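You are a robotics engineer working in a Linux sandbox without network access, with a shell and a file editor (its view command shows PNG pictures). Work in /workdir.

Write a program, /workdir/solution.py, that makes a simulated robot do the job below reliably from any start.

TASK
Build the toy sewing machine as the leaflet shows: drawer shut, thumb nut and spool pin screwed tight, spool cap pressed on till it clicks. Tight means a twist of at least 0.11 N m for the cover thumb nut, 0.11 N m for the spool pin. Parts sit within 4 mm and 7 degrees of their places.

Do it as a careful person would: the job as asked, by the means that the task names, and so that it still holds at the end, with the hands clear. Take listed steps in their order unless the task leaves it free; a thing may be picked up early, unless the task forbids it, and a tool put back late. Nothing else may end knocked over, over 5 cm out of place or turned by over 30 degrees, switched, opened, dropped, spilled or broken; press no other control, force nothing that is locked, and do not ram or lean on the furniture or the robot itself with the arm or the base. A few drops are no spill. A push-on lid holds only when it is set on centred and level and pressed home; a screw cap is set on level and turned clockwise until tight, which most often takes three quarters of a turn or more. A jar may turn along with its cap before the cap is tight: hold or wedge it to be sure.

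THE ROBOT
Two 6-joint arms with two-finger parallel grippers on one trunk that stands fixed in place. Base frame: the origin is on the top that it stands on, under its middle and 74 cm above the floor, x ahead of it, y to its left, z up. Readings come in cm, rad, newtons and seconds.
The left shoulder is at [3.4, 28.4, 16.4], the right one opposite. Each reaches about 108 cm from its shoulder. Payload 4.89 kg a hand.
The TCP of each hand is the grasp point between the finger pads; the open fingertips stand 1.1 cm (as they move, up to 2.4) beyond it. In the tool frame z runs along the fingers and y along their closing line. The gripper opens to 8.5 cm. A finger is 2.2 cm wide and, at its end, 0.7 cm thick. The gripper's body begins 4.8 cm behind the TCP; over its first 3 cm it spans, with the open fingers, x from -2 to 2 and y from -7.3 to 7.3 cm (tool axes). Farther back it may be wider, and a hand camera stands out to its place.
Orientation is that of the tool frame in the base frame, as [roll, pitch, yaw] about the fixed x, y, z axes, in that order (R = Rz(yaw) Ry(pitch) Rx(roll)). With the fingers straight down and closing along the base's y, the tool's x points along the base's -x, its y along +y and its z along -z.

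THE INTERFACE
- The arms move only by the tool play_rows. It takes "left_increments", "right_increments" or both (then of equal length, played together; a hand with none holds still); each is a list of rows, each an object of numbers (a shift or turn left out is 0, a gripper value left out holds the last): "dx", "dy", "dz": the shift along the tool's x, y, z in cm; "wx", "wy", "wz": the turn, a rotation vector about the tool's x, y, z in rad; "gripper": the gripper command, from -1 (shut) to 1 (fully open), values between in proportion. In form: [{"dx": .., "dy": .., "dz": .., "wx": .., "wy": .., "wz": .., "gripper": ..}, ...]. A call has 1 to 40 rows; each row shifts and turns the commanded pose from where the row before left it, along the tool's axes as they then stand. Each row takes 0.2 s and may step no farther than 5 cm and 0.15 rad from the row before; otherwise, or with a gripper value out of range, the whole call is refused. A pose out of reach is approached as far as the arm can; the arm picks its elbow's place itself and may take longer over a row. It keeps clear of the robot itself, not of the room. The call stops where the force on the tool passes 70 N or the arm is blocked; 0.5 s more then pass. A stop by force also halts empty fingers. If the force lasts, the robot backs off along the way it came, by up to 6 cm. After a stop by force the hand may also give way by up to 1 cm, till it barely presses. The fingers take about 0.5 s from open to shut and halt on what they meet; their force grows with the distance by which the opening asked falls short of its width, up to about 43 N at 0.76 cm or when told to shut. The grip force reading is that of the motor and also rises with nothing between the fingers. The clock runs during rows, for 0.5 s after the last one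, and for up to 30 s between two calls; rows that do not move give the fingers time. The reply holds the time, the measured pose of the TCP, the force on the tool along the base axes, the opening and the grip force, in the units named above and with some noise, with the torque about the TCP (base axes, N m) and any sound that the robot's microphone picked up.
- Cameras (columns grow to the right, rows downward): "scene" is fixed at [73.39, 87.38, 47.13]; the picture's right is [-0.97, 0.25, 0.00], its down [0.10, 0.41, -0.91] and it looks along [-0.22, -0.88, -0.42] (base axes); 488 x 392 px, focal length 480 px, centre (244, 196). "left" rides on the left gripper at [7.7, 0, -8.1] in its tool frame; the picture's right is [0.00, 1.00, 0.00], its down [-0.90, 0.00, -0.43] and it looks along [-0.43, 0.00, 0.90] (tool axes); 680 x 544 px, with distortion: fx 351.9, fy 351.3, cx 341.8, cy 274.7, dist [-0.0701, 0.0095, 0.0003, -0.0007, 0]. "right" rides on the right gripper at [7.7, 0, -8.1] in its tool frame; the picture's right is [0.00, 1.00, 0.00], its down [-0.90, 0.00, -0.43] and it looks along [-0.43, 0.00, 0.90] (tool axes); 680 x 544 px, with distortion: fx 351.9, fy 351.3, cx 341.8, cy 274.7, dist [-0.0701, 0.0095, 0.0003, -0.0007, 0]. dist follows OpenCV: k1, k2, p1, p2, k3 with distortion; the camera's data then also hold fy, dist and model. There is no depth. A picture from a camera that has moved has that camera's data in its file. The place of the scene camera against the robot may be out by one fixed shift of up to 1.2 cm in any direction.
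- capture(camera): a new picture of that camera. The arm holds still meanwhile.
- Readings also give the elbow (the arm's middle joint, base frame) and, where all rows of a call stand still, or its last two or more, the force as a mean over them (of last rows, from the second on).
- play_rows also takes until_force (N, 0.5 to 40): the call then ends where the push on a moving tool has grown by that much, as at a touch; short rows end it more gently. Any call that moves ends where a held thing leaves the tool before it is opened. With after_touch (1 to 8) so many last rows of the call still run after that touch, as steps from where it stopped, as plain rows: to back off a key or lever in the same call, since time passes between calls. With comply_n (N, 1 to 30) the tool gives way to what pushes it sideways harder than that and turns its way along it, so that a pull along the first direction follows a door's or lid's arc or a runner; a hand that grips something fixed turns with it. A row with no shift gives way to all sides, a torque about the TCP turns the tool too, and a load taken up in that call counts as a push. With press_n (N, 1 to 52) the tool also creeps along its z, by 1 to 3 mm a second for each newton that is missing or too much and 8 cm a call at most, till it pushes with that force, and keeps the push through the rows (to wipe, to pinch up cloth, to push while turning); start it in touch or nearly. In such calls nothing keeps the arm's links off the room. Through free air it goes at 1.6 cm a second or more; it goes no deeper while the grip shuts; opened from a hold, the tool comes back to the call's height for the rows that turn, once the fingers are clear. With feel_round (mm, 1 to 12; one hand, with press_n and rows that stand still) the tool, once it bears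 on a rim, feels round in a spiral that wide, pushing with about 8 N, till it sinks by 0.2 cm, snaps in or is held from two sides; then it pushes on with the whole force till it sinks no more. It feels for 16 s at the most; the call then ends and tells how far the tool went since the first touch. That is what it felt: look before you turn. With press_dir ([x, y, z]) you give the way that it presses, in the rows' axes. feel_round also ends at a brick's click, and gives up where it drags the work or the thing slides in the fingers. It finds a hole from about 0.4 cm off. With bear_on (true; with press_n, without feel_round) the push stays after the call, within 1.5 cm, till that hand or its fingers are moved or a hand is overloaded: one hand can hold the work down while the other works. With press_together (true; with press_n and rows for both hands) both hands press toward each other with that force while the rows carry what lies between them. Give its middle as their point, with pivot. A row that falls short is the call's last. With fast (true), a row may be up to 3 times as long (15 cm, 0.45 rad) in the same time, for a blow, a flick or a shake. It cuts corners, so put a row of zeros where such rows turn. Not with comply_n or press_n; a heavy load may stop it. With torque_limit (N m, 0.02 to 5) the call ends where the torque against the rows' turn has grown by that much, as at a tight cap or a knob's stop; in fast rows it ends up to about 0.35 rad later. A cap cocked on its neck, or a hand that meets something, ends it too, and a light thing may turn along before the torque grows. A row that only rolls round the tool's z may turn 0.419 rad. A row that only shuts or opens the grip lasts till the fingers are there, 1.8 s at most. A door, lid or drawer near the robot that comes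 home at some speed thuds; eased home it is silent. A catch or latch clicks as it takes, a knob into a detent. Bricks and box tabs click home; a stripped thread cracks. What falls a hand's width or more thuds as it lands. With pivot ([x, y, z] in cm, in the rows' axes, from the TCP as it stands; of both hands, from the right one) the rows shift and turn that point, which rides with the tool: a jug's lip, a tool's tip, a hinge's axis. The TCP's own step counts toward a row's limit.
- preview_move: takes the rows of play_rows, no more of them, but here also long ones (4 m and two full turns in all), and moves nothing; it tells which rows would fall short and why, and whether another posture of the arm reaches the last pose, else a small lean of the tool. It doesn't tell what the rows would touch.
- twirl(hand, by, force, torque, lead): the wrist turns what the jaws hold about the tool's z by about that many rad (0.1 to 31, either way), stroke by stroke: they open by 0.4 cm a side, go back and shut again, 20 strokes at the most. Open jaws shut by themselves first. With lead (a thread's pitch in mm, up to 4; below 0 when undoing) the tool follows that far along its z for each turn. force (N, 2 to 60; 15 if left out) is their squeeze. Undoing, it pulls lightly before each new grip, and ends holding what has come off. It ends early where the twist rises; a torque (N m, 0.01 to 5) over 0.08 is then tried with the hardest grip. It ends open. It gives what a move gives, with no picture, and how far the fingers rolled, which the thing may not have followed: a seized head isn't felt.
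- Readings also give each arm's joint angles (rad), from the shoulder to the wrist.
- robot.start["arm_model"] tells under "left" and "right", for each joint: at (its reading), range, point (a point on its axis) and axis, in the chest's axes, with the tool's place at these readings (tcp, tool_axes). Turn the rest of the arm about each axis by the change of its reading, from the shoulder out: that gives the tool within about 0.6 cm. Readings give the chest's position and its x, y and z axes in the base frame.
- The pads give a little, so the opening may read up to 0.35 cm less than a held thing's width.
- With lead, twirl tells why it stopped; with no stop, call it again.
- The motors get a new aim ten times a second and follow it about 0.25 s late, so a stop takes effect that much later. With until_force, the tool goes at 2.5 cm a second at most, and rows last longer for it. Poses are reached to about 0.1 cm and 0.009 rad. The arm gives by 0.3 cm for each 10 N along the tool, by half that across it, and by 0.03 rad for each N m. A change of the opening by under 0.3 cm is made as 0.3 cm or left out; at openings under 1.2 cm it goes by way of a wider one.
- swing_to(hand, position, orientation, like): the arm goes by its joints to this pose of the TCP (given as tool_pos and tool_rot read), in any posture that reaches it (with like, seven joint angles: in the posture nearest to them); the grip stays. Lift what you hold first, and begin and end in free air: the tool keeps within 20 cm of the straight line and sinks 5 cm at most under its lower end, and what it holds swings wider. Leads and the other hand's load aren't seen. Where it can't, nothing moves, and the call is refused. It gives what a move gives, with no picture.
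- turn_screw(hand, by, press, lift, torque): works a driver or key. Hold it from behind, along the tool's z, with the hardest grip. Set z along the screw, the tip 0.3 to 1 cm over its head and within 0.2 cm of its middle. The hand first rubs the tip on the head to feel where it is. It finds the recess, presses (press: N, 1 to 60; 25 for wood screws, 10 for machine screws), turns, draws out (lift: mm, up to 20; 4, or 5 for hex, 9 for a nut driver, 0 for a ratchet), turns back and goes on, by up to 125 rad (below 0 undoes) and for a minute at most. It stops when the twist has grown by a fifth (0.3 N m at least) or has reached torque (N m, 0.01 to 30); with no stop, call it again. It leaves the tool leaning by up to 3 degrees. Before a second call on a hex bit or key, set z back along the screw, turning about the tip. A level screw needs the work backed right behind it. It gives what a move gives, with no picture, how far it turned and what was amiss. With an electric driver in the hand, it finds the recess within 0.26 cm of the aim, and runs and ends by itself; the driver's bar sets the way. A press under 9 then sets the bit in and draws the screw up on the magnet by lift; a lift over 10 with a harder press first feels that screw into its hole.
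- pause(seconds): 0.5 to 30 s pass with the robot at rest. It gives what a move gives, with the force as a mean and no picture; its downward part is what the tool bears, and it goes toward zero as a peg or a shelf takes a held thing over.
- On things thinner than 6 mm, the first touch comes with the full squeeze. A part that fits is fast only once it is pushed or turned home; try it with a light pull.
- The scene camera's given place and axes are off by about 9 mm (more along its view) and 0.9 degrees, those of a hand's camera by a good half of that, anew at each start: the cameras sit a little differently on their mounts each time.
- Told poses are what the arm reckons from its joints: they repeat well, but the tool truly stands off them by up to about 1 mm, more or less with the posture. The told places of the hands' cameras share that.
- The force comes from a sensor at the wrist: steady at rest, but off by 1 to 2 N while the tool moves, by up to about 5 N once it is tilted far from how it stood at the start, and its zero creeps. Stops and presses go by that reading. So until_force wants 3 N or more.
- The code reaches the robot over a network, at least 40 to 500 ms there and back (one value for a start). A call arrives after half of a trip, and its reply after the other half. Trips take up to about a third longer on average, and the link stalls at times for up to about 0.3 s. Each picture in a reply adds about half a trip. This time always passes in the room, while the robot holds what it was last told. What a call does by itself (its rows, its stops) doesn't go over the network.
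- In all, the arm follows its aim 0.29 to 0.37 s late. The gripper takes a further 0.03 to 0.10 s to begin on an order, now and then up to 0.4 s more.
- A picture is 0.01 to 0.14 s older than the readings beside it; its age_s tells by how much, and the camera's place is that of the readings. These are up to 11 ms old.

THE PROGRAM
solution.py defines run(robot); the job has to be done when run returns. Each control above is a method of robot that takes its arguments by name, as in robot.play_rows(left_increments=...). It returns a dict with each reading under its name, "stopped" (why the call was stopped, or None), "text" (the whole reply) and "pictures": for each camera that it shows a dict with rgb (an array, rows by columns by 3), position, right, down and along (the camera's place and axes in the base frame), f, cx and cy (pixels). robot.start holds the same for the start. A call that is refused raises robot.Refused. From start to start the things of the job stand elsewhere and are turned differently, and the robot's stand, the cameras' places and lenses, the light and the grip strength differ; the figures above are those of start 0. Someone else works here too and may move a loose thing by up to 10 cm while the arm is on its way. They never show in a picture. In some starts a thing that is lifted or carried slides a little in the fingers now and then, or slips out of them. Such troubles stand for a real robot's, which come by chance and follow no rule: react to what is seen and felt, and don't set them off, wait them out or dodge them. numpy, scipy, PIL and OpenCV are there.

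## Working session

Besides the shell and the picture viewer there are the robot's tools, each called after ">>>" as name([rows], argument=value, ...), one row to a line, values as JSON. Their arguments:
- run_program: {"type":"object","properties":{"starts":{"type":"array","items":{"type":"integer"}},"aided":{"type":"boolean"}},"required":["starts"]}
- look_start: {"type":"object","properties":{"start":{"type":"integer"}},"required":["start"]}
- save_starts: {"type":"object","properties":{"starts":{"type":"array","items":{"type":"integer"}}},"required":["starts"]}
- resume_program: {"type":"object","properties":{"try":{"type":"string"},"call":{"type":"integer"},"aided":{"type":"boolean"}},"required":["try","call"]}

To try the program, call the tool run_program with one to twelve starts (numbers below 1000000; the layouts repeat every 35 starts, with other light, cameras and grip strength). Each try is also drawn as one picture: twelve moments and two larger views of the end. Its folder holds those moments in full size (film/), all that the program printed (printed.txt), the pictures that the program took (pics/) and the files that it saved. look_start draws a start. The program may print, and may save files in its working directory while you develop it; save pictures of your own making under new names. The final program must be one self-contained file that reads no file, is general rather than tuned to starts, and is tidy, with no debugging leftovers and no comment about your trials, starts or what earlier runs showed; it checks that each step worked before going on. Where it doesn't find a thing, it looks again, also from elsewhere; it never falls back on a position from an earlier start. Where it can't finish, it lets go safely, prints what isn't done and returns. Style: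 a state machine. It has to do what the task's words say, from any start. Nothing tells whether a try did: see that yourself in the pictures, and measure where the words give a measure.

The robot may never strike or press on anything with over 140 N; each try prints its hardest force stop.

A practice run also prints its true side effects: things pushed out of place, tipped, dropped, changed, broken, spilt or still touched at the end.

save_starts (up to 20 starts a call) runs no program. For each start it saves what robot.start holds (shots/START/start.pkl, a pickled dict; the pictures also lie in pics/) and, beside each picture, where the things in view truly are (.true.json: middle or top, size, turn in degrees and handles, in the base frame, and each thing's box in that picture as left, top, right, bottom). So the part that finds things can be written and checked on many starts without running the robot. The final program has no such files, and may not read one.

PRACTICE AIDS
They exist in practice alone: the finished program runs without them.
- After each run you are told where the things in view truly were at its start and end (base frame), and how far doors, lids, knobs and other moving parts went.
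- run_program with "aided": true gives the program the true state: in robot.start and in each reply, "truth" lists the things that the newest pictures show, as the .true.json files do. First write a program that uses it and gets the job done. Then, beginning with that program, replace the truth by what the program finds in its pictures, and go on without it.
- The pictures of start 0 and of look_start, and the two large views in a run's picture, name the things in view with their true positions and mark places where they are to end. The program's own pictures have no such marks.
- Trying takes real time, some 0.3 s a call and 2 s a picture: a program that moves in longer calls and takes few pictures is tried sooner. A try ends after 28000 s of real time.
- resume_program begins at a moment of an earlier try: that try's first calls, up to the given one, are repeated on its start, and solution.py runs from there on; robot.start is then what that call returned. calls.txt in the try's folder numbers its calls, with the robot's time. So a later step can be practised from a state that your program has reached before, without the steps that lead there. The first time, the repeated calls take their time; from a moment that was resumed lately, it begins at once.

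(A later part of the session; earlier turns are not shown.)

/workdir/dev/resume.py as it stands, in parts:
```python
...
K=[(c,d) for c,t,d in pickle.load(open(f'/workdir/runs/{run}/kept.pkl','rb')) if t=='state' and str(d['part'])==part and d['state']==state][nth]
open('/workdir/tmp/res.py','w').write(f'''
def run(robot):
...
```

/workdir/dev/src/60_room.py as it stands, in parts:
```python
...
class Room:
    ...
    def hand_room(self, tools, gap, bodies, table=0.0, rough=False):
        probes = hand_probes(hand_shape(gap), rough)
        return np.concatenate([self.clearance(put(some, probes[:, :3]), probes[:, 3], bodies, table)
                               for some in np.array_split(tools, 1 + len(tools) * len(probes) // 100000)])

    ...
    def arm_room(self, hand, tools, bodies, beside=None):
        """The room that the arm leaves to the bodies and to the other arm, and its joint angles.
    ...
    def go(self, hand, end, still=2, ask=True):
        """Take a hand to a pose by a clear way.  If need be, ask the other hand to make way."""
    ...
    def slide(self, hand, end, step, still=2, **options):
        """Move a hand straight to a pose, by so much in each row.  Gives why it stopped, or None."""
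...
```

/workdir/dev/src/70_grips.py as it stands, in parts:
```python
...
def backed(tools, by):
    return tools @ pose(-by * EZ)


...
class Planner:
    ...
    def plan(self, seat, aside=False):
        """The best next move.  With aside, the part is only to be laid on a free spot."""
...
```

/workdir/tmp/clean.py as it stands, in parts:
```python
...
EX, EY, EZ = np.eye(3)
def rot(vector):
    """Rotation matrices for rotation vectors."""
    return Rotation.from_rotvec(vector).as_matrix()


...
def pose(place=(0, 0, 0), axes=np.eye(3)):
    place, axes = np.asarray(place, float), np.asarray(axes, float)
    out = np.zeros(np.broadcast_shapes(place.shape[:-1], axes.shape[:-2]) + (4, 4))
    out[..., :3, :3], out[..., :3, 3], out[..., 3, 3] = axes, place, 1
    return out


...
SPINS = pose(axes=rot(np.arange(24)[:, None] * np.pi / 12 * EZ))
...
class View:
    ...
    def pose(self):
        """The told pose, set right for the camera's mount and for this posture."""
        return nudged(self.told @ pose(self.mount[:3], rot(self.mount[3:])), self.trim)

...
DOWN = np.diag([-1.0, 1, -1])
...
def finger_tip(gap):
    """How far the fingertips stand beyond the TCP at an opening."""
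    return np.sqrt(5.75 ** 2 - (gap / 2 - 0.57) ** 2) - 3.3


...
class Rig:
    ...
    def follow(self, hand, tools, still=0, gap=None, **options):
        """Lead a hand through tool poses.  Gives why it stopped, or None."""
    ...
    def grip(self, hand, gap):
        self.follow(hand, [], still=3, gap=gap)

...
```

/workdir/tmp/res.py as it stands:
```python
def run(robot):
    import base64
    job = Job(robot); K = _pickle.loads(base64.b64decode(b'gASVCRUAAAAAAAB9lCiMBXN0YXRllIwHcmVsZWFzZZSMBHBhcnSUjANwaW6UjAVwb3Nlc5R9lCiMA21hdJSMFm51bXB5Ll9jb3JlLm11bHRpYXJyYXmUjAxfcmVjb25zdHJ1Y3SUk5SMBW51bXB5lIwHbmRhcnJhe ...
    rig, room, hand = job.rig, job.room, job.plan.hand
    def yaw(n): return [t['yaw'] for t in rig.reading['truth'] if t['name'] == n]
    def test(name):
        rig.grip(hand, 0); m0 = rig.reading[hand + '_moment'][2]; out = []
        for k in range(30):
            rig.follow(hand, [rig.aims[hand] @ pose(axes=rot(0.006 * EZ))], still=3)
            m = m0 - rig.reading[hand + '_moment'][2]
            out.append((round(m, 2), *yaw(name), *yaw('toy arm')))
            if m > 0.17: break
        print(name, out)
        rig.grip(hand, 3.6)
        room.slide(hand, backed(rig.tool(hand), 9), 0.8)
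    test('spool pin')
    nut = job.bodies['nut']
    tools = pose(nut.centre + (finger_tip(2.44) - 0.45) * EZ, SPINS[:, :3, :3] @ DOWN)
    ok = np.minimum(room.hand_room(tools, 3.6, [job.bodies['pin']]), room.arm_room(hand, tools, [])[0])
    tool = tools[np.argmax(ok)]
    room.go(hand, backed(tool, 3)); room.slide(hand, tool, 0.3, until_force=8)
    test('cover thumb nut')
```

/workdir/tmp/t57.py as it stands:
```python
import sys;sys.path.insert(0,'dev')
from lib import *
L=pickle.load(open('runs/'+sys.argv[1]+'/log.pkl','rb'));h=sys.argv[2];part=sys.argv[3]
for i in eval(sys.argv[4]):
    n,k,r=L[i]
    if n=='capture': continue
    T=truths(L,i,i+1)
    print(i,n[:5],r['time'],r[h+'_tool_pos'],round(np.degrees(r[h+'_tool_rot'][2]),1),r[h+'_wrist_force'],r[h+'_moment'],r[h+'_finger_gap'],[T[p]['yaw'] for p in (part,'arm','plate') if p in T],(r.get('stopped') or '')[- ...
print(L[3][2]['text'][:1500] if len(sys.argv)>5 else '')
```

```bash
cd /workdir && cat dev/src/20_kit.py; python3 tmp/t57.py 030_start14 left nut "range(35,50)"; cat runs/030_start14/printed.txt | tail -5; ls runs/030_start14; cat tmp/t56.py
```

```text
# ------------------------------------------------------------------- the kit

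# A paint's tint (log red/green, log green/blue) at its palest and its deepest, and its scatter.
TINTS = {
    'mat': ((0, 0), (0.05, 0.08), 0.04), 'wood': ((0.04, 0.12), (0.42, 0.66), 0.07),
    'pink': ((0.09, -0.09), (0.5, -0.01), 0.06), 'red': ((0.58, 0.04), (1.5, 0.08), 0.15),
    'brass': ((0.12, 0.4), (0.55, 1.5), 0.13), 'brown': ((0.25, 0.15), (0.72, 0.58), 0.09),
    'cream': ((-0.02, -0.06), (0.14, 0.2), 0.05), 'steel': ((0, -0.09), (0.18, 0.2), 0.07),
    'blue': ((-0.09, -0.3), (-0.35, -0.8), 0.12), 'yellow': ((0.05, 0.38), (0.28, 1.25), 0.09),
    'dark': ((0, 0), (0.3, 0.3), 0.3)}
PAINTS = list(TINTS)

# The base's x points to its drawer side, its y to the pillar's end.
BASE = Shape(
    Box((-6, 6), (-11, -9.3), (0, 3.4), 'wood'),
    Box((-6, 6), (-9.3, -4.7), (0, 2), 'wood'),
    Box((-6, 6), (-4.7, -2), (0, 3.4), 'wood'),
    Box((-6, 0), (-2, 3), (0, 3.4), 'wood'),
    *[Box((0, 6), (-2, 3), z, 'wood') for z in ((0, 0.5), (2.6, 3.4))],
    Box((-6, 6), (3, 11), (0, 3.4), 'wood'),
    peg(0, -7, 0.25, 2, 3.1, 'steel', 0.1),
    peg(0, -10.1, 0.29, 3.4, 4.15, 'steel', 0.12),
    peg(0, -3.9, 0.29, 3.4, 4.15, 'steel', 0.12),
    peg(-4.1, 0.5, 0.39, 3.4, 4.4, 'wood', 0.12),
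    peg(4.3, 0.5, 0.6, 3.4, 4.85, 'wood', 0.12),
    peg(0.8, 8.3, 0.39, 3.4, 4.3, 'wood', 0.12),
    peg(-1, 6, 0.29, 3.4, 15.6, 'steel', 0.08), step=0.45)

MAT = Shape(Box((-14.5, 14.5), (-38, 38), (0, 1), 'mat'),
            Seam([(-14, -37.5, 1), (14, -37.5, 1), (14, 37.5, 1), (-14, 37.5, 1)], EZ), step=1.5)
HOLDERS = Shape(
    Box((1.8, 4.2), (-30, -29), (1, 3.7), 'wood'), Box((1.8, 4.2), (-21.3, -20.3), (1, 3.7), 'wood'),
    *[Box(x, y, (3.7, 4.3), 'wood') for x in ((1.8, 2.53), (3.47, 4.2)) for y in ((-30, -29), (-21.3, -20.3))],
    Box((-12.3, -8.7), (-23.5, -19.5), (1, 2.95), 'wood'), Box((9, 12), (-22.5, -17.5), (1, 1.7), 'wood'),
    Box((6.3, 8.4), (29.9, 33.1), (1, 5.2), 'wood'), Box((-11.3, -8.7), (25.8, 34.2), (1, 3.95), 'wood'),
    step=0.5)
LEAFLET = Shape(Box((-0.3, 0), (-21, 21), (0, 29.7), 'cream'), step=1.5)
LEAFLET_LEAN = pose((0, 0, 0.5), rot(-EY * np.pi / 6))
DRAWER_WAY = Shape(Box((6, 16.2), (-3.9, 4.9), (0, 3), 'wood'), step=1.5)
ROD_TOP = np.array([[-1, 6, 15.6]])     # on the base
STUD_TOP = np.array([[-1, -0.5, 5.1]])  # on the arm
ARM_HEAD = np.array([[0, -8.2, 1.5]])


def bar(length, paint):
    return Shape(Turned([(0, -length, 'steel'), (0.29, -length, 'steel'), (0.29, 0, paint), (0.52, 0.02, paint),
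                         (0.69, 0.25, paint), (0.69, 1.28, paint), (0.5, 1.47, paint), (0, 1.5, '')]), step=0.22)


SHAPES = {
    'bobbin': Shape(Turned([
        (0, 0, 'dark'), (0.3, 0, 'steel'), (1.03, 0, 'steel'), (1.03, 0.12, 'steel'), (0.98, 0.12, 'red'),
        (0.98, 1.08, 'steel'), (1.03, 1.08, 'steel'), (1.03, 1.2, 'steel'), (0.3, 1.2, 'dark'),
        (0, 1.2, '')]), step=0.22),
    'drawer': Shape(
        Box((-2.45, 2.45), (0, 2), (-5.85, 0), 'brown'),
        Box((-2.12, 2.12), (0.3, 2), (-5.5, -0.35)),
        Turned([(0, 0, 'brass'), (0.32, 0, 'brass'), (0.32, 0.63, 'brass'), (0.7, 0.63, 'brass'),
                (0.7, 1.48, 'brass'), (0.55, 1.63, 'brass'), (0, 1.63, '')], (0, 1)), step=0.35),
    'plate': Shape(
        Box((-2.4, 2.4), (-3.8, 3.8), (0, 0.9), 'steel'),
        *[Hole((0, y, z), way, 0.35) for y in (-3.1, 3.1) for z, way in ((0, -EZ), (0.9, EZ))], step=0.4),
    'pincushion': Shape(Turned([
        (0, 0, 'dark'), (0.45, 0, 'wood'), (1.5, 0, 'wood'), (1.59, 0.15, 'wood'), (1.59, 1.58, 'red'),
        (1.54, 1.6, 'red'), (1.68, 1.98, 'red'), (1.54, 2.52, 'red'), (0.85, 3.03, 'red'), (0, 3.03, '')])),
    'thimble': Shape(Turned([
        (0, 0, 'dark'), (0.66, 0, 'brass'), (1.01, 0, 'brass'), (1.01, 0.16, 'brass'), (0.94, 0.26, 'brass'),
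        (0.9, 1.72, 'brass'), (0.75, 1.99, 'brass'), (0.2, 2.18, 'brass'), (0, 2.2, '')]), step=0.2),
    'pillar': Shape(
        Box((-2.1, 2.1), (-2.5, 2.5), (0, 7), 'pink'),
        peg(0.8, 1.3, 0.39, 7, 7.8, 'wood', 0.12),
        Hole((-1, -1, 7), EZ, 0.35), Hole((-1, -1, 0), -EZ, 0.35), Hole((0.8, 1.3, 0), -EZ, 0.45),
        Hole((2.1, 0, 3.8), EX, 0.45), step=0.4),
    'knob': Shape(Turned([
        (0, -1.5, 'wood'), (0.4, -1.5, 'wood'), (0.4, 0, 'cream'), (1.3, 0, 'cream'), (1.4, 0.1, 'cream'),
        (1.4, 1.02, 'cream'), (1.16, 1.25, 'cream'), (0.9, 1.27, 'cream'), (0.9, 1.44, 'cream'),
        (0.59, 1.44, 'brass'), (0.54, 1.57, 'brass'), (0, 1.57, '')]), step=0.25),
    'arm': Shape(
        Box((-2.1, 2.1), (-9.7, -4.55), (-2, 4), 'pink'),
        Box((-2.1, 2.1), (-4.55, 9.5), (0, 2.6), 'pink'),
        Box((0.35, 1.25), (-3, 9.5), (1.4, 2.6)),
        Box((0, 1.6), (1.95, 2.85), (1.1, 2.6)),
        peg(-1, -0.5, 0.28, 2.6, 5.1, 'steel', 0.08),
        Hole((-1, 6, 2.6), EZ, 0.35), Hole((-1, 6, 0), -EZ, 0.35), Hole((0.8, 8.3, 0), -EZ, 0.45),
        *[Hole((x, y, z), way, 0.35) for x, y in ((-0.7, -5.9), (0.7, -8.2))
          for z, way in ((-2, -EZ), (4, EZ))], step=0.45),
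    'shaft': Shape(Turned([
        (0, -12.62, 'steel'), (0.4, -12.62, 'steel'), (0.4, -7.75, 'brass'), (0.71, -7.75, 'brass'),
        (0.71, -6.95, 'brass'), (0.4, -6.95, 'steel'), (0.4, 0, 'red'), (2.6, 0, 'red'), (2.8, 0.2, 'red'),
        (2.8, 1.2, 'red'), (2.6, 1.4, 'red'), (0, 1.4, '')]), step=0.35),
    'cover': Shape(
        Box((-2.1, 2.1), (-7, 7), (0, 1.4), 'cream'),
        *[Hole((-1, y, z), way, 0.35) for y in (-3, 3.5) for z, way in ((0, -EZ), (1.4, EZ))], step=0.45),
    'pin': Shape(Turned([
        (0, 0, 'dark'), (0.32, 0, 'brown'), (1.23, 0, 'brown'), (1.23, 2.08, 'brown'), (0.29, 2.08, 'steel'),
        (0.29, 6.6, 'steel'), (0.23, 6.65, 'steel'), (0.23, 7.38, 'steel'), (0, 7.38, '')]), step=0.25),
    'nut': Shape(Turned([
        (0, 0, 'dark'), (0.32, 0, 'brass'), (1.14, 0, 'brass'), (1.22, 0.12, 'brass'), (1.22, 1.28, 'brass'),
        (1.14, 1.4, 'brass'), (0.32, 1.4, 'dark'), (0, 1.4, '')]), step=0.25),
    'needle bar': bar(8.4, 'blue'),
    'presser bar': bar(9.8, 'yellow'),
    'spool': Shape(Turned([
        (0, 0, 'dark'), (0.34, 0, 'red'), (1.24, 0, 'wood'), (1.49, 0.03, 'wood'), (1.49, 0.42, 'wood'),
        (1.44, 0.42, 'red'), (1.44, 3.98, 'wood'), (1.49, 3.98, 'wood'), (1.49, 4.37, 'wood'),
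        (1.24, 4.4, 'red'), (0.34, 4.4, 'dark'), (0, 4.4, '')])),
    'cap': Shape(Turned([
        (0, 0, 'dark'), (0.3, 0, 'cream'), (0.9, 0, 'cream'), (0.9, 1.11, 'cream'), (0.6, 1.42, 'cream'),
        (0, 1.42, '')]), step=0.2),
}

HALF_TURN_X, HALF_TURN_Y, HALF_TURN_Z = rot(np.pi * np.eye(3))
SQUARE_TURNS = Rotation.create_group('O').as_matrix()
SPINS = pose(axes=rot(np.arange(24)[:, None] * np.pi / 12 * EZ))
FORWARD = np.array([EY, EZ, EX]).T


@dataclass
class Pinch:
    """A way to hold a part, with points given midway between the pads."""
    axis: np.ndarray            # the closing line
    width: float
    lo: tuple                   # corners of the patch on which the pads may bear
    hi: tuple
    aims: tuple = ()            # where to hold it, the best first; by default in the middle
    cost: float = 0.0


def waist(width, low, high, *heights, cost=0.0):
    return Pinch(EX, width, (0, 0, low), (0, 0, high), [(0, 0, z) for z in heights], cost)


def end_to_end(length, radius):
    half = 0.7 * radius
    return Pinch(EZ, length, (-half, -half, length / 2), (half, half, length / 2), cost=2)


@dataclass(eq=False)
class Part:
    """A part of the kit and its place in the machine."""
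    name: str
    seat: np.ndarray            # its pose on the base
    depth: float                # how far it slides from the first touch to its seat
    paint: str                  # the paint to look for
    heart: np.ndarray           # the middle of its thickest portion
    girth: float                # about half the width of that portion
    pinches: list
    host: str = 'base'          # what guides it to its seat
    way: tuple = (0, 0, 1)      # the side of the base from which it comes
    finish: str = None          # what is left to do once it is on: shut, screw or click
    short: float = 0.0          # how far short of its seat it is let go
    sinks: float = 0.0          # how far it may be left to sink by itself, if the fingers have no room lower down
    round: bool = True          # whether it is alike all round its z
    twins: tuple = ()           # turns about its middle that change nothing
    home: np.ndarray = None     # its pose in its holder on the mat

    def __post_init__(self):
        self.shape, self.heart = SHAPES[self.name], np.array(self.heart, float)
        self.twins = pose(self.heart, [np.eye(3), *self.twins]) @ pose(-self.heart)
        self.plugged = np.isclose(self.shape.lo[2], -self.depth)
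        turned = pose(self.heart, SQUARE_TURNS) @ pose(-self.heart)
        overlap = (self.shape.distance(put(turned, self.shape.skin[::5])) < 0.55).mean(1)
        self.lookalikes = self.distinct(turned[overlap > 0.7], 24)

    def apart(self, one, others):
        """How far poses of the part lie from one, and by what angle."""
        rel = (inv(one) @ others)[..., None, :, :] @ self.twins
        cosine = rel[..., 2, 2] if self.round else (np.trace(rel, axis1=-2, axis2=-1) - 2) / 2
        centre = self.shape.centre[None]
        return norm(put(rel, centre) - centre)[..., 0, 0], np.arccos(np.clip(cosine.max(-1), -1, 1))

    def variants(self, frame):
        """The poses that are as good as this one."""
        if not self.round:
            return frame @ self.twins
        level = pose(axes=rot(EZ * np.arctan2(-frame[2, 0], frame[2, 1])))
        return ((frame @ level @ self.twins)[:, None] @ SPINS).reshape(-1, 4, 4)

    def nearest(self, frame, like):
        """The pose as good as frame that is turned least from another."""
        twins = frame @ self.twins
        if self.round:
            twins = np.array([pose(t[:3, 3], swing(like[:3, 2], t[:3, 2]) @ like[:3, :3]) for t in twins])
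        return twins[np.argmax(np.trace(inv(like) @ twins, axis1=1, axis2=2))]

    def distinct(self, poses, count):
        """The first few poses that differ from each other."""
        kept = []
        while len(poses) and len(kept) < count:
            kept.append(poses[0])
            shift, angle = self.apart(poses[0], poses)
            poses = poses[shift + angle * self.shape.reach > 0.6]
        return np.array(kept)


BAR_PINCHES = [waist(1.4, 0.1, 1.4), waist(0.58, -8.3, 0, -2, -4.5, -7, cost=2)]
PARTS = {part.name: part for part in (
    Part('bobbin', pose((0, -7, 2)), 1.1, 'any', (0, 0, 0.6), 1.0, [waist(2.04, 0, 1.2), end_to_end(1.2, 1)],
         twins=[HALF_TURN_X]),
    Part('drawer', pose((5.87, 0.5, 0.57), FORWARD), 6.0, 'brown', (0, 1, -2.9), 2.4,
         [Pinch(EX, 1.4, (0, 1, 0.65), (0, 1, 1.55), [(0, 1, 1.45)], cost=1),
          Pinch(EX, 4.9, (0, 0, -5.85), (0, 2, 0), [(0, 1, -1.3), (0, 1, -2.9), (0, 1, -4.6)]),
          Pinch(EY, 2.0, (-2.45, 1, -5.85), (2.45, 1, 0), [(x, 1, -0.8) for x in (-1.4, 1.4)], cost=3)],
         way=EX, finish='shut', short=3.0, round=False),
    Part('plate', pose((0, -7, 3.4)), 0.8, 'steel', (0, 0, 0.45), 2.6,
         [Pinch(EX, 4.8, (0, -3.8, 0), (0, 3.8, 0.9), [(0, y, 0.45) for y in (0, -2, 2)]),
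          Pinch(EY, 7.6, (-2.4, 0, 0), (2.4, 0, 0.9), cost=1),
          Pinch(EZ, 0.9, (-2.4, -3.8, 0.45), (2.4, 3.8, 0.45), [(1.2, 2, 0.45)], cost=3)],
         round=False, twins=[HALF_TURN_X, HALF_TURN_Y, HALF_TURN_Z], home=pose((10.5, -20, 1.7))),
    Part('pincushion', pose((-4.1, 0.5, 3.4)), 1.0, 'red', (0, 0, 1.7), 1.5, [waist(3.25, 0.1, 1.6)]),
    Part('thimble', pose((4.3, 0.5, 3.4)), 1.5, 'brass', (0, 0, 1.1), 1.0,
         [waist(1.88, 0, 1.75, 1.1), end_to_end(2.2, 0.4)]),
    Part('pillar', pose((0, 7, 3.4)), 12.2, 'pink', (0, 0, 3.5), 2.4,
         [Pinch(EX, 4.2, (0, -2.5, 0), (0, 2.5, 7), [(0, -0.5, 5.7), (0, 0, 3.5), (0, 0, 1.3)]),
          Pinch(EY, 5.0, (-2.1, 0, 0), (2.1, 0, 7), [(-0.5, 0, 5.7), (0, 0, 3.5), (0, 0, 1.3)])], round=False),
    Part('knob', pose((2.1, 7, 7.2), FORWARD), 1.5, 'cream', (0, 0, 0.6), 1.1, [waist(2.8, 0.05, 1.1, 0.9)],
         host='pillar', way=EX, home=pose((8.45, 31.5, 4), FORWARD)),
    Part('arm', pose((0, 0, 10.4)), 5.2, 'pink', (0, 0, 1.0), 3.0,
         [Pinch(EX, 4.2, (0, -9.7, 0), (0, 9.5, 2.6), [(0, y, 1.3) for y in (0.5, -2, 3, -6.5, 7.5)]),
          Pinch(EZ, 2.6, (-2.1, 1, 1.3), (2.1, 9.5, 1.3), [(0, 7, 1.3)], cost=3)],
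         round=False, home=pose((-10.5, -25.5, 3))),
    Part('shaft', pose((0.8, 9.75, 12.2), swing(EZ, EY)), 1.5, 'red', (0, 0, 0.7), 1.8,
         [waist(5.6, 0.1, 1.3), Pinch(EZ, 1.4, (-1, 0.8, 0.7), (1, 2.6, 0.7), [(0, 2.1, 0.7)], cost=0.5),
          waist(0.8, -6.5, -0.5, -3)],
         host='arm', home=pose((3, -19.25, 4.1), swing(EZ, EY))),
    Part('cover', pose((0, 2.5, 13)), 2.6, 'cream', (0, 0, 0.7), 2.6,
         [Pinch(EX, 4.2, (0, -7, 0), (0, 7, 1.4), [(0, y, 0.7) for y in (0.25, -2.3, 2.8, -5, 5.3)]),
          Pinch(EZ, 1.4, (-2.1, -7, 0.7), (2.1, 7, 0.7), [(0, y, 0.7) for y in (-5, 5)], cost=3)],
         host='arm', round=False, home=pose((-3.5, -28, 1))),
    Part('nut', pose((-1, -0.5, 14.4)), 1.2, 'brass', (0, 0, 0.7), 1.1, [waist(2.44, 0.05, 1.35), end_to_end(1.4, 1.1)],
         host='arm', finish='screw', short=0.62, twins=[HALF_TURN_X]),
    Part('pin', pose((-1, 6, 14.4)), 1.2, 'brown', (0, 0, 1.05), 1.2,
         [waist(2.46, 0, 2.08), waist(0.58, 2.1, 6.6, 3.6, 5.5, cost=1.5)], finish='screw', short=0.7),
    Part('needle bar', pose((0.7, -8.2, 14.4)), 8.4, 'blue', (0, 0, 0.75), 0.7, BAR_PINCHES,
         host='arm', sinks=1.8, home=pose((-10, 27.4, 9.4))),
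    Part('presser bar', pose((-0.7, -5.9, 14.4)), 9.8, 'yellow', (0, 0, 0.75), 0.7, BAR_PINCHES,
         host='arm', sinks=1.8, home=pose((-10, 32.6, 10.8))),
    Part('spool', pose((-1, 6, 16.5)), 5.3, 'red', (0, 0, 2.2), 1.6,
         [waist(3.0, 0, 4.4, 3.2, 2.2), end_to_end(4.4, 1.4)], host='pin', twins=[HALF_TURN_X]),
    Part('cap', pose((-1, 6, 21.1)), 0.7, 'cream', (0, 0, 0.7), 0.9, [waist(1.8, 0, 1.15), end_to_end(1.42, 0.6)],
         host='pin', finish='click', short=0.15))}


35 play_ 1889.6 [44.0, 4.32, 17.88] -120.2 [0.1, 0.3, 1.1] [-0.05, 0.0, -0.01] 3.63 [91.0, 99.0, -80.0] 
36 play_ 1891.2 [44.0, 4.31, 17.83] -120.3 [-0.8, -0.2, 0.9] [-0.05, -0.06, -0.08] 2.4 [92.0, 101.0, -78.0] 
37 play_ 1892.8 [44.0, 4.31, 17.83] -120.3 [-0.5, 0.1, 0.7] [-0.1, 0.06, -0.02] 2.4 [92.0, 101.0, -78.0] 
38 play_ 1894.5 [44.0, 4.31, 17.83] -120.7 [-0.2, 0.6, 1.3] [-0.1, -0.07, 0.08] 2.4 [92.0, 101.0, -78.0] 
39 play_ 1896.1 [44.0, 4.31, 17.83] -121.1 [-0.5, 0.3, 1.4] [-0.03, -0.03, 0.09] 2.4 [92.0, 101.0, -78.0] 
40 play_ 1897.7 [44.0, 4.31, 17.83] -121.2 [-0.4, 0.5, 1.8] [-0.11, -0.03, 0.02] 2.4 [92.0, 101.0, -78.0] 
41 play_ 1899.3 [44.0, 4.31, 17.83] -121.5 [-0.7, 0.2, 1.9] [-0.05, -0.06, 0.1] 2.4 [92.0, 101.0, -78.0] 
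42 play_ 1900.9 [44.0, 4.32, 17.83] -121.8 [-0.8, 0.3, 1.6] [-0.05, -0.07, 0.12] 2.4 [92.0, 101.0, -78.0] 
43 play_ 1902.5 [43.99, 4.32, 17.83] -122.1 [-0.2, 0.4, 0.9] [-0.1, -0.06, 0.15] 2.4 [92.0, 101.0, -79.0] 
44 play_ 1904.1 [43.99, 4.32, 17.83] -122.4 [-0.2, 0.2, 1.4] [-0.06, -0.02, 0.16] 2.4 [92.0, 101.0, -79.0] 
45 play_ 1905.8 [43.99, 4.32, 17.83] -122.7 [-0.4, 0.1, 1.2] [-0.04, -0.05, 0.19] 2.4 [92.0, 101.0, -79.0] 
46 play_ 1907.4 [44.0, 4.32, 17.83] -123.0 [-0.5, 0.1, 1.0] [-0.06, -0.06, 0.23] 2.4 [92.0, 101.0, -79.0] 
47 play_ 1909.0 [44.0, 4.32, 17.83] -123.6 [0.1, 0.3, 1.2] [-0.04, 0.01, 0.24] 2.35 [92.0, 101.0, -79.0] 
48 play_ 1910.6 [44.0, 4.32, 17.83] -123.7 [0.2, 0.1, 1.4] [-0.01, 0.0, 0.17] 2.35 [92.0, 101.0, -79.0] 
49 play_ 1912.3 [43.99, 4.32, 17.83] -123.8 [0.2, 0.1, 1.2] [-0.06, 0.03, 0.21] 2.35 [92.0, 101.0, -79.0] 

spool pin [(-0.05, -110.0, 99.0), (-0.05, -110.0, 99.0), (-0.05, -111.0, 99.0), (-0.03, -111.0, 99.0), (-0.06, -111.0, 99.0), (-0.05, -111.0, 99.0), (-0.06, -112.0, 99.0), (-0.07, -112.0, 99.0), (-0.03, -112.0, 99.0), (-0.06, -113.0, 99.0), (-0.08, -113.0, 99.0), (-0.08, -114.0, 99.0), (-0.06, -114.0, 99.0), (-0.1, -114.0, 99.0), (-0.06, -114.0, 99.0), (-0.11, -115.0, 99.0), (-0.11, -115.0, 99.0), (-0.08, -116.0, 99.0), (-0.08, -116.0, 99.0), (-0.04, -117.0, 99.0), (-0.04, -117.0, 99.0), (-0.1, -117.0, 99.0), (-0.09, -117.0, 99.0), (-0.13, -118.0, 99.0), (-0.12, -118.0, 99.0), (-0.12, -119.0, 99.0), (-0.01, -119.0, 99.0), (-0.13, -119.0, 99.0), (-0.16, -120.0, 99.0), (-0.01, -120.0, 99.0)]
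cover thumb nut [(-0.06, 92.0, 101.0), (-0.16, 92.0, 101.0), (-0.17, 92.0, 101.0), (-0.1, 92.0, 101.0), (-0.18, 92.0, 101.0), (-0.2, 92.0, 101.0), (-0.23, 92.0, 101.0), (-0.24, 92.0, 101.0), (-0.27, 92.0, 101.0), (-0.31, 92.0, 101.0), (-0.32, 92.0, 101.0), (-0.25, 92.0, 101.0), (-0.29, 92.0, 101.0), (-0.34, 92.0, 101.0), (-0.27, 91.0, 101.0), (-0.26, 91.0, 101.0), (-0.37, 91.0, 101.0), (-0.31, 91.0, 101.0), (-0.39, 91.0, 101.0), (-0.32, 91.0, 101.0), (-0.39, 91.0, 101.0), (-0.44, 90.0, 101.0), (-0.46, 90.0, 101.0), (-0.34, 90.0, 100.0), (-0.45, 90.0, 100.0), (-0.46, 90.0, 100.0), (-0.46, 89.0, 100.0), (-0.5, 89.0, 100.0), (-0.46, 89.0, 100.0), (-0.49, 89.0, 100.0)]
calls 69 cpu 2
calls.txt
film
film.png
log.pkl
printed.txt
solution.py
import sys;sys.path.insert(0,'dev')
from lib import *
for run in sys.argv[1:]:
    L=load_log(run);out=[]
    tw=[i for i,(n,k,r) in enumerate(L) if n=='twirl' and r.get('stopped')]
    for part,host,calls in (('nut','arm',tw[:2]),('pin','plate',tw[2:])):
        if not calls: continue
        v=[]
        for i in calls+[len(L)-1]:
            T=truths(L,i,i+1);v.append(int((T[part]['yaw']-T[host]['yaw'])%360) if part in T and host in T else None)
        out.append((part,v))
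    print(run[5:],len(tw),out,[(i,r['heard']) for i,(n,k,r) in enumerate(L) if r.get('heard')])
```

```bash
cd /workdir && python3 tmp/t56.py runs/029* runs/028* runs/027* 2>&1 | cut -c1-200; python3 - <<'E'
import pickle
L=pickle.load(open('/workdir/runs/029_start14/log.pkl','rb'))
for i in (566,567,568,569):
    print(i,L[i][1]); print(L[i][2]['text'][:700]); print()
print([t for t in L[569][2]['truth'] if 'pin' in t['name'] or 'nut' in t['name']])
print(L[569][2].keys())
E
```

```text
029_start11 4 [('nut', [20, 20, 20]), ('pin', [89, 92, 92])] [(658, 'snap')]
029_start14 4 [('nut', [351, 351, 352]), ('pin', [337, 331, 331])] [(699, 'snap')]
029_start15 4 [('nut', [48, 47, 48]), ('pin', [347, 334, 334])] [(681, 'thud'), (739, 'snap')]
029_start17 4 [('nut', [86, 78, 79]), ('pin', [56, 47, 47])] [(665, 'snap')]
029_start20 4 [('nut', [235, 235, 235]), ('pin', [337, 325, 326])] [(666, 'snap')]
029_start6 4 [('nut', [223, 223, 223]), ('pin', [162, 150, 150])] [(674, 'snap')]
029_start7 4 [('nut', [30, 31, 31]), ('pin', [195, 181, 182])] [(711, 'snap')]
029_start8 4 [('nut', [266, 267, 266]), ('pin', [54, 38, 38])] [(638, 'snap')]
028_start11 2 [('nut', [326, 326, 359])] []
028_start16 4 [('nut', [12, 8, 9]), ('pin', [285, 281, 282])] [(656, 'snap')]
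028_start18 4 [('nut', [0, 0, 1]), ('pin', [343, 334, 334])] [(679, 'snap')]
028_start21 4 [('nut', [223, 224, 224]), ('pin', [271, 257, 258])] [(713, 'snap')]
028_start22 4 [('nut', [59, 59, 58]), ('pin', [221, 212, 212])] [(666, 'snap')]
028_start7 2 [('nut', [332, 329, 328])] [(304, 'thud, thud')]
027_start10 4 [('nut', [194, 194, 195]), ('pin', [265, 252, 252])] [(771, 'snap')]
027_start16 0 [] []
027_start4 4 [('nut', [315, 310, 310]), ('pin', [54, 50, 50])] [(662, 'snap')]
027_start5 4 [('nut', [238, 239, 239]), ('pin', [50, 44, 44])] [(748, 'snap')]
566 {'hand': 'left', 'by': 25, 'force': 25, 'torque': 0.16, 'lead': 1.5}
time: 1715.9
left_tool_pos: [42.79, 10.93, 18.79]
left_tool_rot: [-3.136, 0.003, 0.021]
left_wrist_force: [0.1, 0.0, 1.4]
left_mean force: [0.08, -0.05, 1.41]
left_moment: [0.0, 0.01, 0.0]
left_finger_gap: 3.72
left_grasp_force: 0.1
left_joint angles: [0.421, 0.012, 0.0, 1.974, 1.983, 1.574, -2.7]
left_elbow: [6.2, 41.09, 58.9]
right_tool_pos: [32.92, -55.07, 45.87]
right_tool_rot: [-3.14, -0.003, 2.543]
right_wrist_force: [0.5, 1.1, -0.2]
right_mean force: [0.53, 1.06, -0.24]
right_moment: [-0.15, 0.06, -0.01]
right_finger_gap: 0.0
right_grasp_force: 33.4
right_joint angles: [-0.913, -0.464, 0.0, 1.623, 1.155, 1.573, -0.316]
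right_elbow: [-5.09, -26.48, 54.41]
chest position: [0.02, -0.01, 

567 {'hand': 'left', 'by': 25, 'force': 25, 'torque': 0.16, 'lead': 1.5}
time: 1778.4
left_tool_pos: [42.72, 10.94, 18.42]
left_tool_rot: [-3.136, -0.012, 0.014]
left_wrist_force: [0.2, -0.7, 0.8]
left_mean force: [0.22, -0.64, 0.86]
left_moment: [0.08, 0.02, 0.0]
left_finger_gap: 3.72
left_grasp_force: 0.0
left_joint angles: [0.424, 0.009, 0.0, 1.991, 2.011, 1.581, -2.702]
left_elbow: [6.1, 41.2, 58.9]
right_tool_pos: [32.92, -55.07, 45.86]
right_tool_rot: [-3.14, -0.003, 2.543]
right_wrist_force: [0.6, 1.2, -0.2]
right_mean force: [0.61, 0.96, -0.25]
right_moment: [-0.16, 0.08, -0.02]
right_finger_gap: 0.0
right_grasp_force: 33.9
right_joint angles: [-0.913, -0.464, 0.0, 1.623, 1.155, 1.573, -0.316]
right_elbow: [-5.09, -26.48, 54.41]
chest position: [0.02, -0.

568 {'hand': 'left', 'by': 25, 'force': 25, 'torque': 0.16, 'lead': 1.5}
time: 1813.2
left_tool_pos: [42.68, 10.95, 18.42]
left_tool_rot: [3.126, -0.004, 2.441]
left_wrist_force: [0.5, -0.5, 0.3]
left_mean force: [0.37, -0.46, 0.35]
left_moment: [0.06, 0.06, 0.0]
left_finger_gap: 3.67
left_grasp_force: 0.1
left_joint angles: [0.428, 0.014, 0.0, 1.986, 2.002, 1.587, -0.271]
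left_elbow: [6.19, 41.09, 58.9]
right_tool_pos: [32.92, -55.07, 45.87]
right_tool_rot: [-3.14, -0.003, 2.543]
right_wrist_force: [0.8, 1.3, -0.4]
right_mean force: [0.55, 1.08, -0.24]
right_moment: [-0.2, 0.11, -0.02]
right_finger_gap: 0.0
right_grasp_force: 33.3
right_joint angles: [-0.913, -0.464, 0.0, 1.623, 1.155, 1.573, -0.316]
right_elbow: [-5.09, -26.48, 54.41]
chest position: [0.02, -0.

569 {'hand': 'left', 'by': 25, 'force': 25, 'torque': 0.16, 'lead': 1.5}
time: 1825.2
left_tool_pos: [42.68, 10.96, 18.43]
left_tool_rot: [3.126, -0.004, 2.359]
left_wrist_force: [-0.5, -0.8, 0.9]
left_mean force: [-0.48, -0.68, 0.78]
left_moment: [0.1, -0.08, -0.01]
left_finger_gap: 3.76
left_grasp_force: 0.0
left_joint angles: [0.428, 0.012, 0.0, 1.986, 2.002, 1.587, -0.354]
left_elbow: [6.19, 41.09, 58.9]
right_tool_pos: [32.92, -55.07, 45.87]
right_tool_rot: [-3.14, -0.003, 2.543]
right_wrist_force: [0.6, 1.1, -0.1]
right_mean force: [0.54, 1.07, -0.23]
right_moment: [-0.16, 0.08, -0.02]
right_finger_gap: 0.0
right_grasp_force: 33.3
right_joint angles: [-0.913, -0.464, 0.0, 1.623, 1.155, 1.573, -0.316]
right_elbow: [-5.09, -26.48, 54.41]
chest position: [0.02

[{'name': 'toy pincushion', 'centre': [40.5, 5.0, 5.9], 'size': [3.3, 3.3, 3.0], 'yaw': -137.0, 'tilt': 0, 'foot_top_z': [4.4, 7.4]}, {'name': 'cover thumb nut', 'centre': [43.7, 4.6, 16.1], 'size': [2.5, 2.4, 1.4], 'yaw': 90.0, 'tilt': 0, 'foot_top_z': [15.4, 16.8]}, {'name': 'spool pin', 'centre': [42.7, 11.0, 19.1], 'size': [2.5, 2.5, 7.4], 'yaw': -109.0, 'tilt': 0, 'foot_top_z': [15.4, 22.8]}]
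dict_keys(['stopped', 'text', 'time', 'left_tool_pos', 'left_tool_rot', 'left_wrist_force', 'left_mean force', 'left_moment', 'left_finger_gap', 'left_grasp_force', 'left_joint angles', 'left_elbow', 'right_tool_pos', 'right_tool_rot', 'right_wrist_force', 'right_mean force', 'right_moment', 'right_finger_gap', 'right_grasp_force', 'right_joint angles', 'right_elbow', 'chest position', 'chest axes', 'fingers rolled', 'strokes', 'truth', 'pictures'])
```

```bash
cd /workdir && cat dev/mk.sh; cat tmp/opt.py; sed -n 1,200p dev/dbg.py 2>/dev/null | head -120; ls dev
```

```text
#!/bin/bash
# mk.sh [extra files]: development build
cd /workdir && cat dev/src/*.py "$@" dev/shim.py > solution.py && python3 -m py_compile solution.py && wc -l solution.py
_MAXTRIES = 9
ba.py
close.py
dims.py
dump.py
ed.py
end.py
fake.py
final.py
fit9.py
lib.py
mk.sh
mont.py
nt.sh
ortho.py
resume.py
shim.py
src
t_bundle.py
t_col.py
t_dims.py
t_drop.py
t_find.py
t_label.py
t_plan.py
t_static.py
tab2.py
tr.py
why.py
why2.py
x_close.py
x_survey.py
xbase.py
```

```bash
cd /workdir && python3 - <<'E'
import pickle
L=pickle.load(open('/workdir/runs/029_start14/log.pkl','rb'))
for i,(n,k,r) in enumerate(L):
    if n=='twirl': print(i,r['time'],r['fingers rolled'],r['strokes'],r['stopped'],'|',r['text'][r['text'].find('chest axes'):][60:500])
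E
cat dev/shim.py
python3 - <<'E'
s=open('/workdir/tmp/res.py').read()
head=s[:s.index("    rig, room, hand")]
open('/workdir/tmp/res_head14.py','w').write(head)
open('/workdir/tmp/res.py','w').write(head+'''    rig, room, hand = job.rig, job.room, job.plan.hand
    def yaw(n): return [t['yaw'] for t in rig.reading['truth'] if t['name'] == n]
    def mom(n=3):
        v = [rig.reading[hand + '_moment'][2]]
        for _ in range(n - 1):
            rig.follow(hand, [], still=1); v.append(rig.reading[hand + '_moment'][2])
        return v
    def test(name, limit):
        m0 = np.mean(mom(4)); rig.grip(hand, 0)
        for k in range(70):
            rig.follow(hand, [rig.aims[hand] @ pose(axes=rot(0.02 * EZ))], still=1)
            m = np.array(mom(3)) - m0
            print(name, k, m.round(2), *yaw(name), *yaw('toy arm'), *yaw('toy pincushion'), rig.reading.get('heard'))
            if m.mean() > limit: break
        for k in range(16):
            rig.follow(hand, [rig.aims[hand] @ pose(axes=rot(-0.02 * EZ))], still=1)
            m = np.array(mom(3)) - m0
            print(name, -k, m.round(2), *yaw(name), *yaw('toy arm'), *yaw('toy pincushion'), rig.reading.get('heard'))
        rig.grip(hand, 3.6)
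        room.slide(hand, backed(rig.tool(hand), 9), 0.8)
    test('spool pin', 0.3)
    nut = job.bodies['nut']
    tools = pose(nut.centre + (finger_tip(2.44) - 0.45) * EZ, SPINS[:, :3, :3] @ DOWN)
    ok = np.minimum(room.hand_room(tools, 3.6, [job.bodies['pin']]), room.arm_room(hand, tools, [])[0])
    tool = tools[np.argmax(ok)]
    room.go(hand, backed(tool, 3)); room.slide(hand, tool, 0.3, until_force=8)
    test('cover thumb nut', -1)
''')
E
dev/mk.sh tmp/opt.py tmp/res.py
```

```text
467 1301.0 18.326 7 None | 0]]
fingers rolled: 18.326
strokes: 7
468 1363.5 15.708 6 None | 0]]
fingers rolled: 15.708
strokes: 6
469 1399.5 3.944 4 the twist at the wrist rose to the torque asked for | 0]]
fingers rolled: 3.944
strokes: 4
stopped: the twist at the wrist rose to the torque asked for
470 1411.6 0.0 2 the twist at the wrist rose to the torque asked for | 0]]
fingers rolled: 0.0
strokes: 2
stopped: the twist at the wrist rose to the torque asked for
566 1715.9 17.628 7 None | 0]]
fingers rolled: 17.628
strokes: 7
567 1778.4 15.708 6 None | 0]]
fingers rolled: 15.708
strokes: 6
568 1813.2 4.381 4 the twist at the wrist rose to the torque asked for | 0]]
fingers rolled: 4.381
strokes: 4
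stopped: the twist at the wrist rose to the torque asked for
569 1825.2 0.0 2 the twist at the wrist rose to the torque asked for | 0]]
fingers rolled: 0.0
strokes: 2
stopped: the twist at the wrist rose to the torque asked for


# ---- development shim
import pickle as _pickle, time as _time, traceback as _tb
_run = run
def _strip(r):
    r = dict(r)
    r['pictures'] = {c: {k: v for k, v in p.items() if k != 'rgb'} for c, p in (r.get('pictures') or {}).items()}
    return r
class _Logger:
    def __init__(s, robot):
        s._r = robot; s.start = robot.start; s.Refused = robot.Refused; s.log = [('start', {}, _strip(robot.start))]
    def __getattr__(s, name):
        def f(**k):
            try:
                r = getattr(s._r, name)(**k)
            except s.Refused as e:
                s.log.append((name, k, {'refused': str(e)})); raise
            s.log.append((name, k, _strip(r)))
            odd = [l for l in r.get('text', '').split('\n') if l.strip() and not l.startswith(('time', 'left_', 'right_', 'chest', 'truth')) and 'joints allow' not in l]
            if name != 'capture' and (odd or r.get('stopped')):
                h = k.get('hand') or ('left' if 'left_increments' in k else 'right')
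                dbg('  >>', name, {a: b for a, b in k.items() if 'incre' not in a}, ' / '.join(odd)[:500] or r.get('stopped'), 'F', r[h + '_wrist_force'], 'gap', r[h + '_finger_gap'])
            return r
        return f
def run(robot):
    global _LOG
    _LOG = _Logger(robot)
    try:
        _run(_LOG)
    except Exception as e:
        print('dev stop' if str(e) == 'dev stop' else _tb.format_exc()[-900:])
    finally:
        _pickle.dump(_LOG.log, open('log.pkl', 'wb'))
        if _NOTES: open('notes.txt', 'w').write('\n'.join(_NOTES))
        if _KEPT: _pickle.dump(_KEPT, open('kept.pkl', 'wb'))
        print('calls', len(_LOG.log), 'cpu', round(_time.process_time()))
_NOTES = []; _KEPT = []
np.set_printoptions(precision=3, suppress=True, linewidth=200)
def dbg(*a):
    _NOTES.append(f'[{len(_LOG.log) - 1} {_time.process_time():.0f}s] ' + ' '.join(f'{x:.3f}' if isinstance(x, (float, np.floating)) else str(x) for x in a))
def dbg_keep(tag, data):
    _KEPT.append((len(_LOG.log) - 1, tag, _pickle.loads(_pickle.dumps(data))))

def dbg_state(job, state):
    dbg('==', job.part.name if job.part else '', state.__name__)
    pl = job.plan
    dbg_keep('state', dict(state=state.__name__, part=job.part.name if job.part else None, poses={n: b.pose for n, b in job.bodies.items()},
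        clutter=[p.at for p in job.bodies['clutter'].shape.pieces] if 'clutter' in job.bodies else None, loads=job.room.loads, mounts=job.rig.mounts, greys=job.rig.greys, seated=job.seated, fastened=job.fastened, more=dict(leaflet_y=job.leaflet_y, leaflet_moves=job.leaflet_moves, aside=job.aside, to_review=job.to_review),
        plan=pl and {**vars(pl), 'grip': vars(pl.grip)}))
    if job.tries >= globals().get('_MAXTRIES', 99) or (job.part and job.part.name == globals().get('_STOP')): raise RuntimeError('dev stop')
def _restore(job, K):
    shapes = dict(SHAPES, mat=MAT, base=BASE, holders=HOLDERS, leaflet=LEAFLET)
    if K['clutter']: shapes['clutter'] = Shape(*[peg(x, y, 3, 0, 8, 'yellow') for x, y in K['clutter']], step=3)
    job.bodies.update({n: Body(shapes[n], p) for n, p in K['poses'].items()})
    job.room.loads.update(K['loads']); job.seated[:] = K['seated']; job.fastened |= K.get('fastened', set()); job.part = PARTS.get(K['part'])
    for h in HANDS: job.rig.mounts[h][:] = K['mounts'][h]; job.rig.greys[h][:] = K['greys'][h]
    vars(job).update(K.get('more', {})); job.room.tucked = 'leaflet' not in K['poses']
    if K['plan']: job.plan = Plan(**{'path': EZ, 'short': job.part.short, **K['plan'], 'grip': Grip(**K['plan']['grip'])}); job.failed = [job.plan]
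2721 solution.py
```

>>> resume_program(try="029_start14", call=569, aided=true)

```text
start 14: the program ran to its end; ended at 2142 s after 278 calls; force stops 0; side effects: none; picture: runs/031_start14/film.png
truly, at the start (base frame, cm): toy drawer middle [56.4, -32.8, 2.0], turned -95.0 degrees; toy bobbin middle [56.9, 41.8, 1.6], turned -146.0 degrees; toy needle plate middle [59.5, -15.0, 2.2], turned 90.0 degrees; toy thimble middle [51.1, 18.9, 2.1], turned -89.0 degrees; toy pincushion middle [46.6, 26.0, 2.5], turned -73.0 degrees; toy pillar middle [63.3, 26.1, 4.9], turned -18.0 degrees; tension knob middle [57.4, 36.5, 4.0], turned 90.0 degrees; toy arm middle [38.5, -20.6, 4.6], turned 90.0 degrees; handwheel shaft middle [52.0, -19.9, 4.1], turned 90.0 degrees; top cover middle [45.4, -20.4, 1.7], turned -88.0 degrees; needle bar middle [39.0, 32.4, 6.0], turned 90.0 degrees; presser bar middle [39.0, 37.6, 6.7], turned 90.0 degrees; toy spool middle [42.8, 40.8, 3.2], turned 110.0 degrees; cover thumb nut middle [47.3, 36.0, 1.7], turned -170.0 degrees; spool pin middle [64.9, 9.9, 1.3], turned -12.0 degrees; spool cap middle [59.9, 2.0, 1.7], turned -169.0 degrees
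truly, at the end (base frame, cm): toy drawer middle [48.6, 6.3, 2.6], turned 101.0 degrees; toy needle plate middle [46.4, -1.8, 4.9], turned -78.0 degrees; toy thimble middle [49.1, 6.4, 5.5], turned -35.0 degrees; toy pincushion middle [40.9, 4.8, 5.9], turned -135.0 degrees; toy pillar middle [43.7, 11.9, 8.3], turned 102.0 degrees; tension knob middle [45.7, 12.4, 8.2], turned 101.0 degrees; toy arm middle [45.0, 5.0, 12.9], turned 101.0 degrees; handwheel shaft middle [45.0, 9.2, 13.2], turned 101.0 degrees; top cover middle [44.5, 7.6, 14.7], turned 101.0 degrees; needle bar middle [39.0, 32.4, 6.0], turned 90.0 degrees; presser bar middle [39.0, 37.6, 6.7], turned 90.0 degrees; toy spool middle [42.8, 40.8, 3.2], turned 110.0 degrees; cover thumb nut middle [44.1, 4.4, 16.1], turned 111.0 degrees; spool pin middle [42.8, 10.8, 19.1], turned -126.0 degrees; spool cap middle [58.1, -5.1, 1.7], turned 170.0 degrees; toy machine bed middle [45.0, 5.1, 8.8], turned 101.0 degrees
9.0 -137.0 None
spool pin 46 [ 0.16  0.08 -0.02] -136.0 99.0 -137.0 None
spool pin 47 [0.24 0.1  0.04] -136.0 99.0 -137.0 None
spool pin 48 [0.2  0.18 0.14] -136.0 99.0 -137.0 None
spool pin 49 [0.34 0.18 0.18] -137.0 99.0 -137.0 None
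spool pin 50 [0.3  0.28 0.18] -137.0 99.0 -137.0 None
spool pin 51 [0.36 0.2  0.2 ] -138.0 99.0 -137.0 None
spool pin 52 [0.36 0.24 0.22] -139.0 99.0 -137.0 None
spool pin 53 [0.4  0.26 0.2 ] -140.0 99.0 -137.0 None
spool pin 54 [0.4  0.34 0.2 ] -140.0 98.0 -137.0 None
spool pin 0 [0.02 0.08 0.08] -140.0 98.0 -137.0 None
spool pin -1 [-0.14 -0.08  0.02] -140.0 98.0 -137.0 None
spool pin -2 [-0.18 -0.15 -0.15] -140.0 98.0 -137.0 None
spool pin -3 [-0.28 -0.2  -0.16] -140.0 99.0 -137.0 None
spool pin -4 [-0.3  -0.18 -0.16] -140.0 99.0 -137.0 None
spool pin -5 [-0.32 -0.3  -0.18] -139.0 99.0 -137.0 None
spool pin -6 [-0.36 -0.16 -0.1 ] -138.0 99.0 -137.0 None
spool pin -7 [-0.36 -0.14 -0.2 ] -137.0 99.0 -137.0 None
spool pin -8 [-0.34 -0.27 -0.26] -136.0 99.0 -137.0 None
spool pin -9 [-0.24 -0.16 -0.16] -135.0 99.0 -137.0 None
spool pin -10 [-0.3  -0.15 -0.22] -134.0 99.0 -137.0 None
spool pin -11 [-0.28 -0.1  -0.22] -133.0 99.0 -137.0 None
spool pin -12 [-0.12 -0.12 -0.02] -131.0 99.0 -137.0 None
spool pin -13 [-0.2  -0.01 -0.08] -131.0 99.0 -137.0 None
spool pin -14 [-0.22 -0.18 -0.22] -129.0 99.0 -137.0 None
spool pin -15 [-0.22 -0.14 -0.08] -128.0 99.0 -137.0 None
cover thumb nut 0 [0.08 0.07 0.05] 92.0 101.0 -135.0 None
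cover thumb nut 0 [-0.48 -0.41 -0.24] 93.0 101.0 -135.0 None
cover thumb nut -1 [-0.39 -0.24 -0.29] 94.0 101.0 -135.0 None
cover thumb nut -2 [-0.42 -0.29 -0.27] 95.0 101.0 -135.0 None
cover thumb nut -3 [-0.34 -0.27 -0.17] 96.0 101.0 -135.0 None
cover thumb nut -4 [-0.38 -0.29 -0.14] 97.0 101.0 -135.0 None
cover thumb nut -5 [-0.34 -0.2  -0.18] 99.0 101.0 -135.0 None
cover thumb nut -6 [-0.3  -0.24 -0.25] 100.0 101.0 -135.0 None
cover thumb nut -7 [-0.23 -0.2  -0.15] 101.0 101.0 -135.0 None
cover thumb nut -8 [-0.16 -0.15 -0.16] 102.0 101.0 -135.0 None
cover thumb nut -9 [-0.21 -0.06 -0.12] 104.0 101.0 -135.0 None
cover thumb nut -10 [-0.19 -0.03 -0.12] 105.0 101.0 -135.0 None
cover thumb nut -11 [-0.16 -0.08 -0.08] 106.0 101.0 -135.0 None
cover thumb nut -12 [-0.04 -0.07 -0.1 ] 107.0 101.0 -135.0 None
cover thumb nut -13 [-0.08  0.02 -0.01] 109.0 101.0 -135.0 None
cover thumb nut -14 [-0.07 -0.04 -0.04] 110.0 101.0 -135.0 None
cover thumb nut -15 [-0.04 -0.05 -0.05] 111.0 101.0 -135.0 None
calls 279 cpu 2
```

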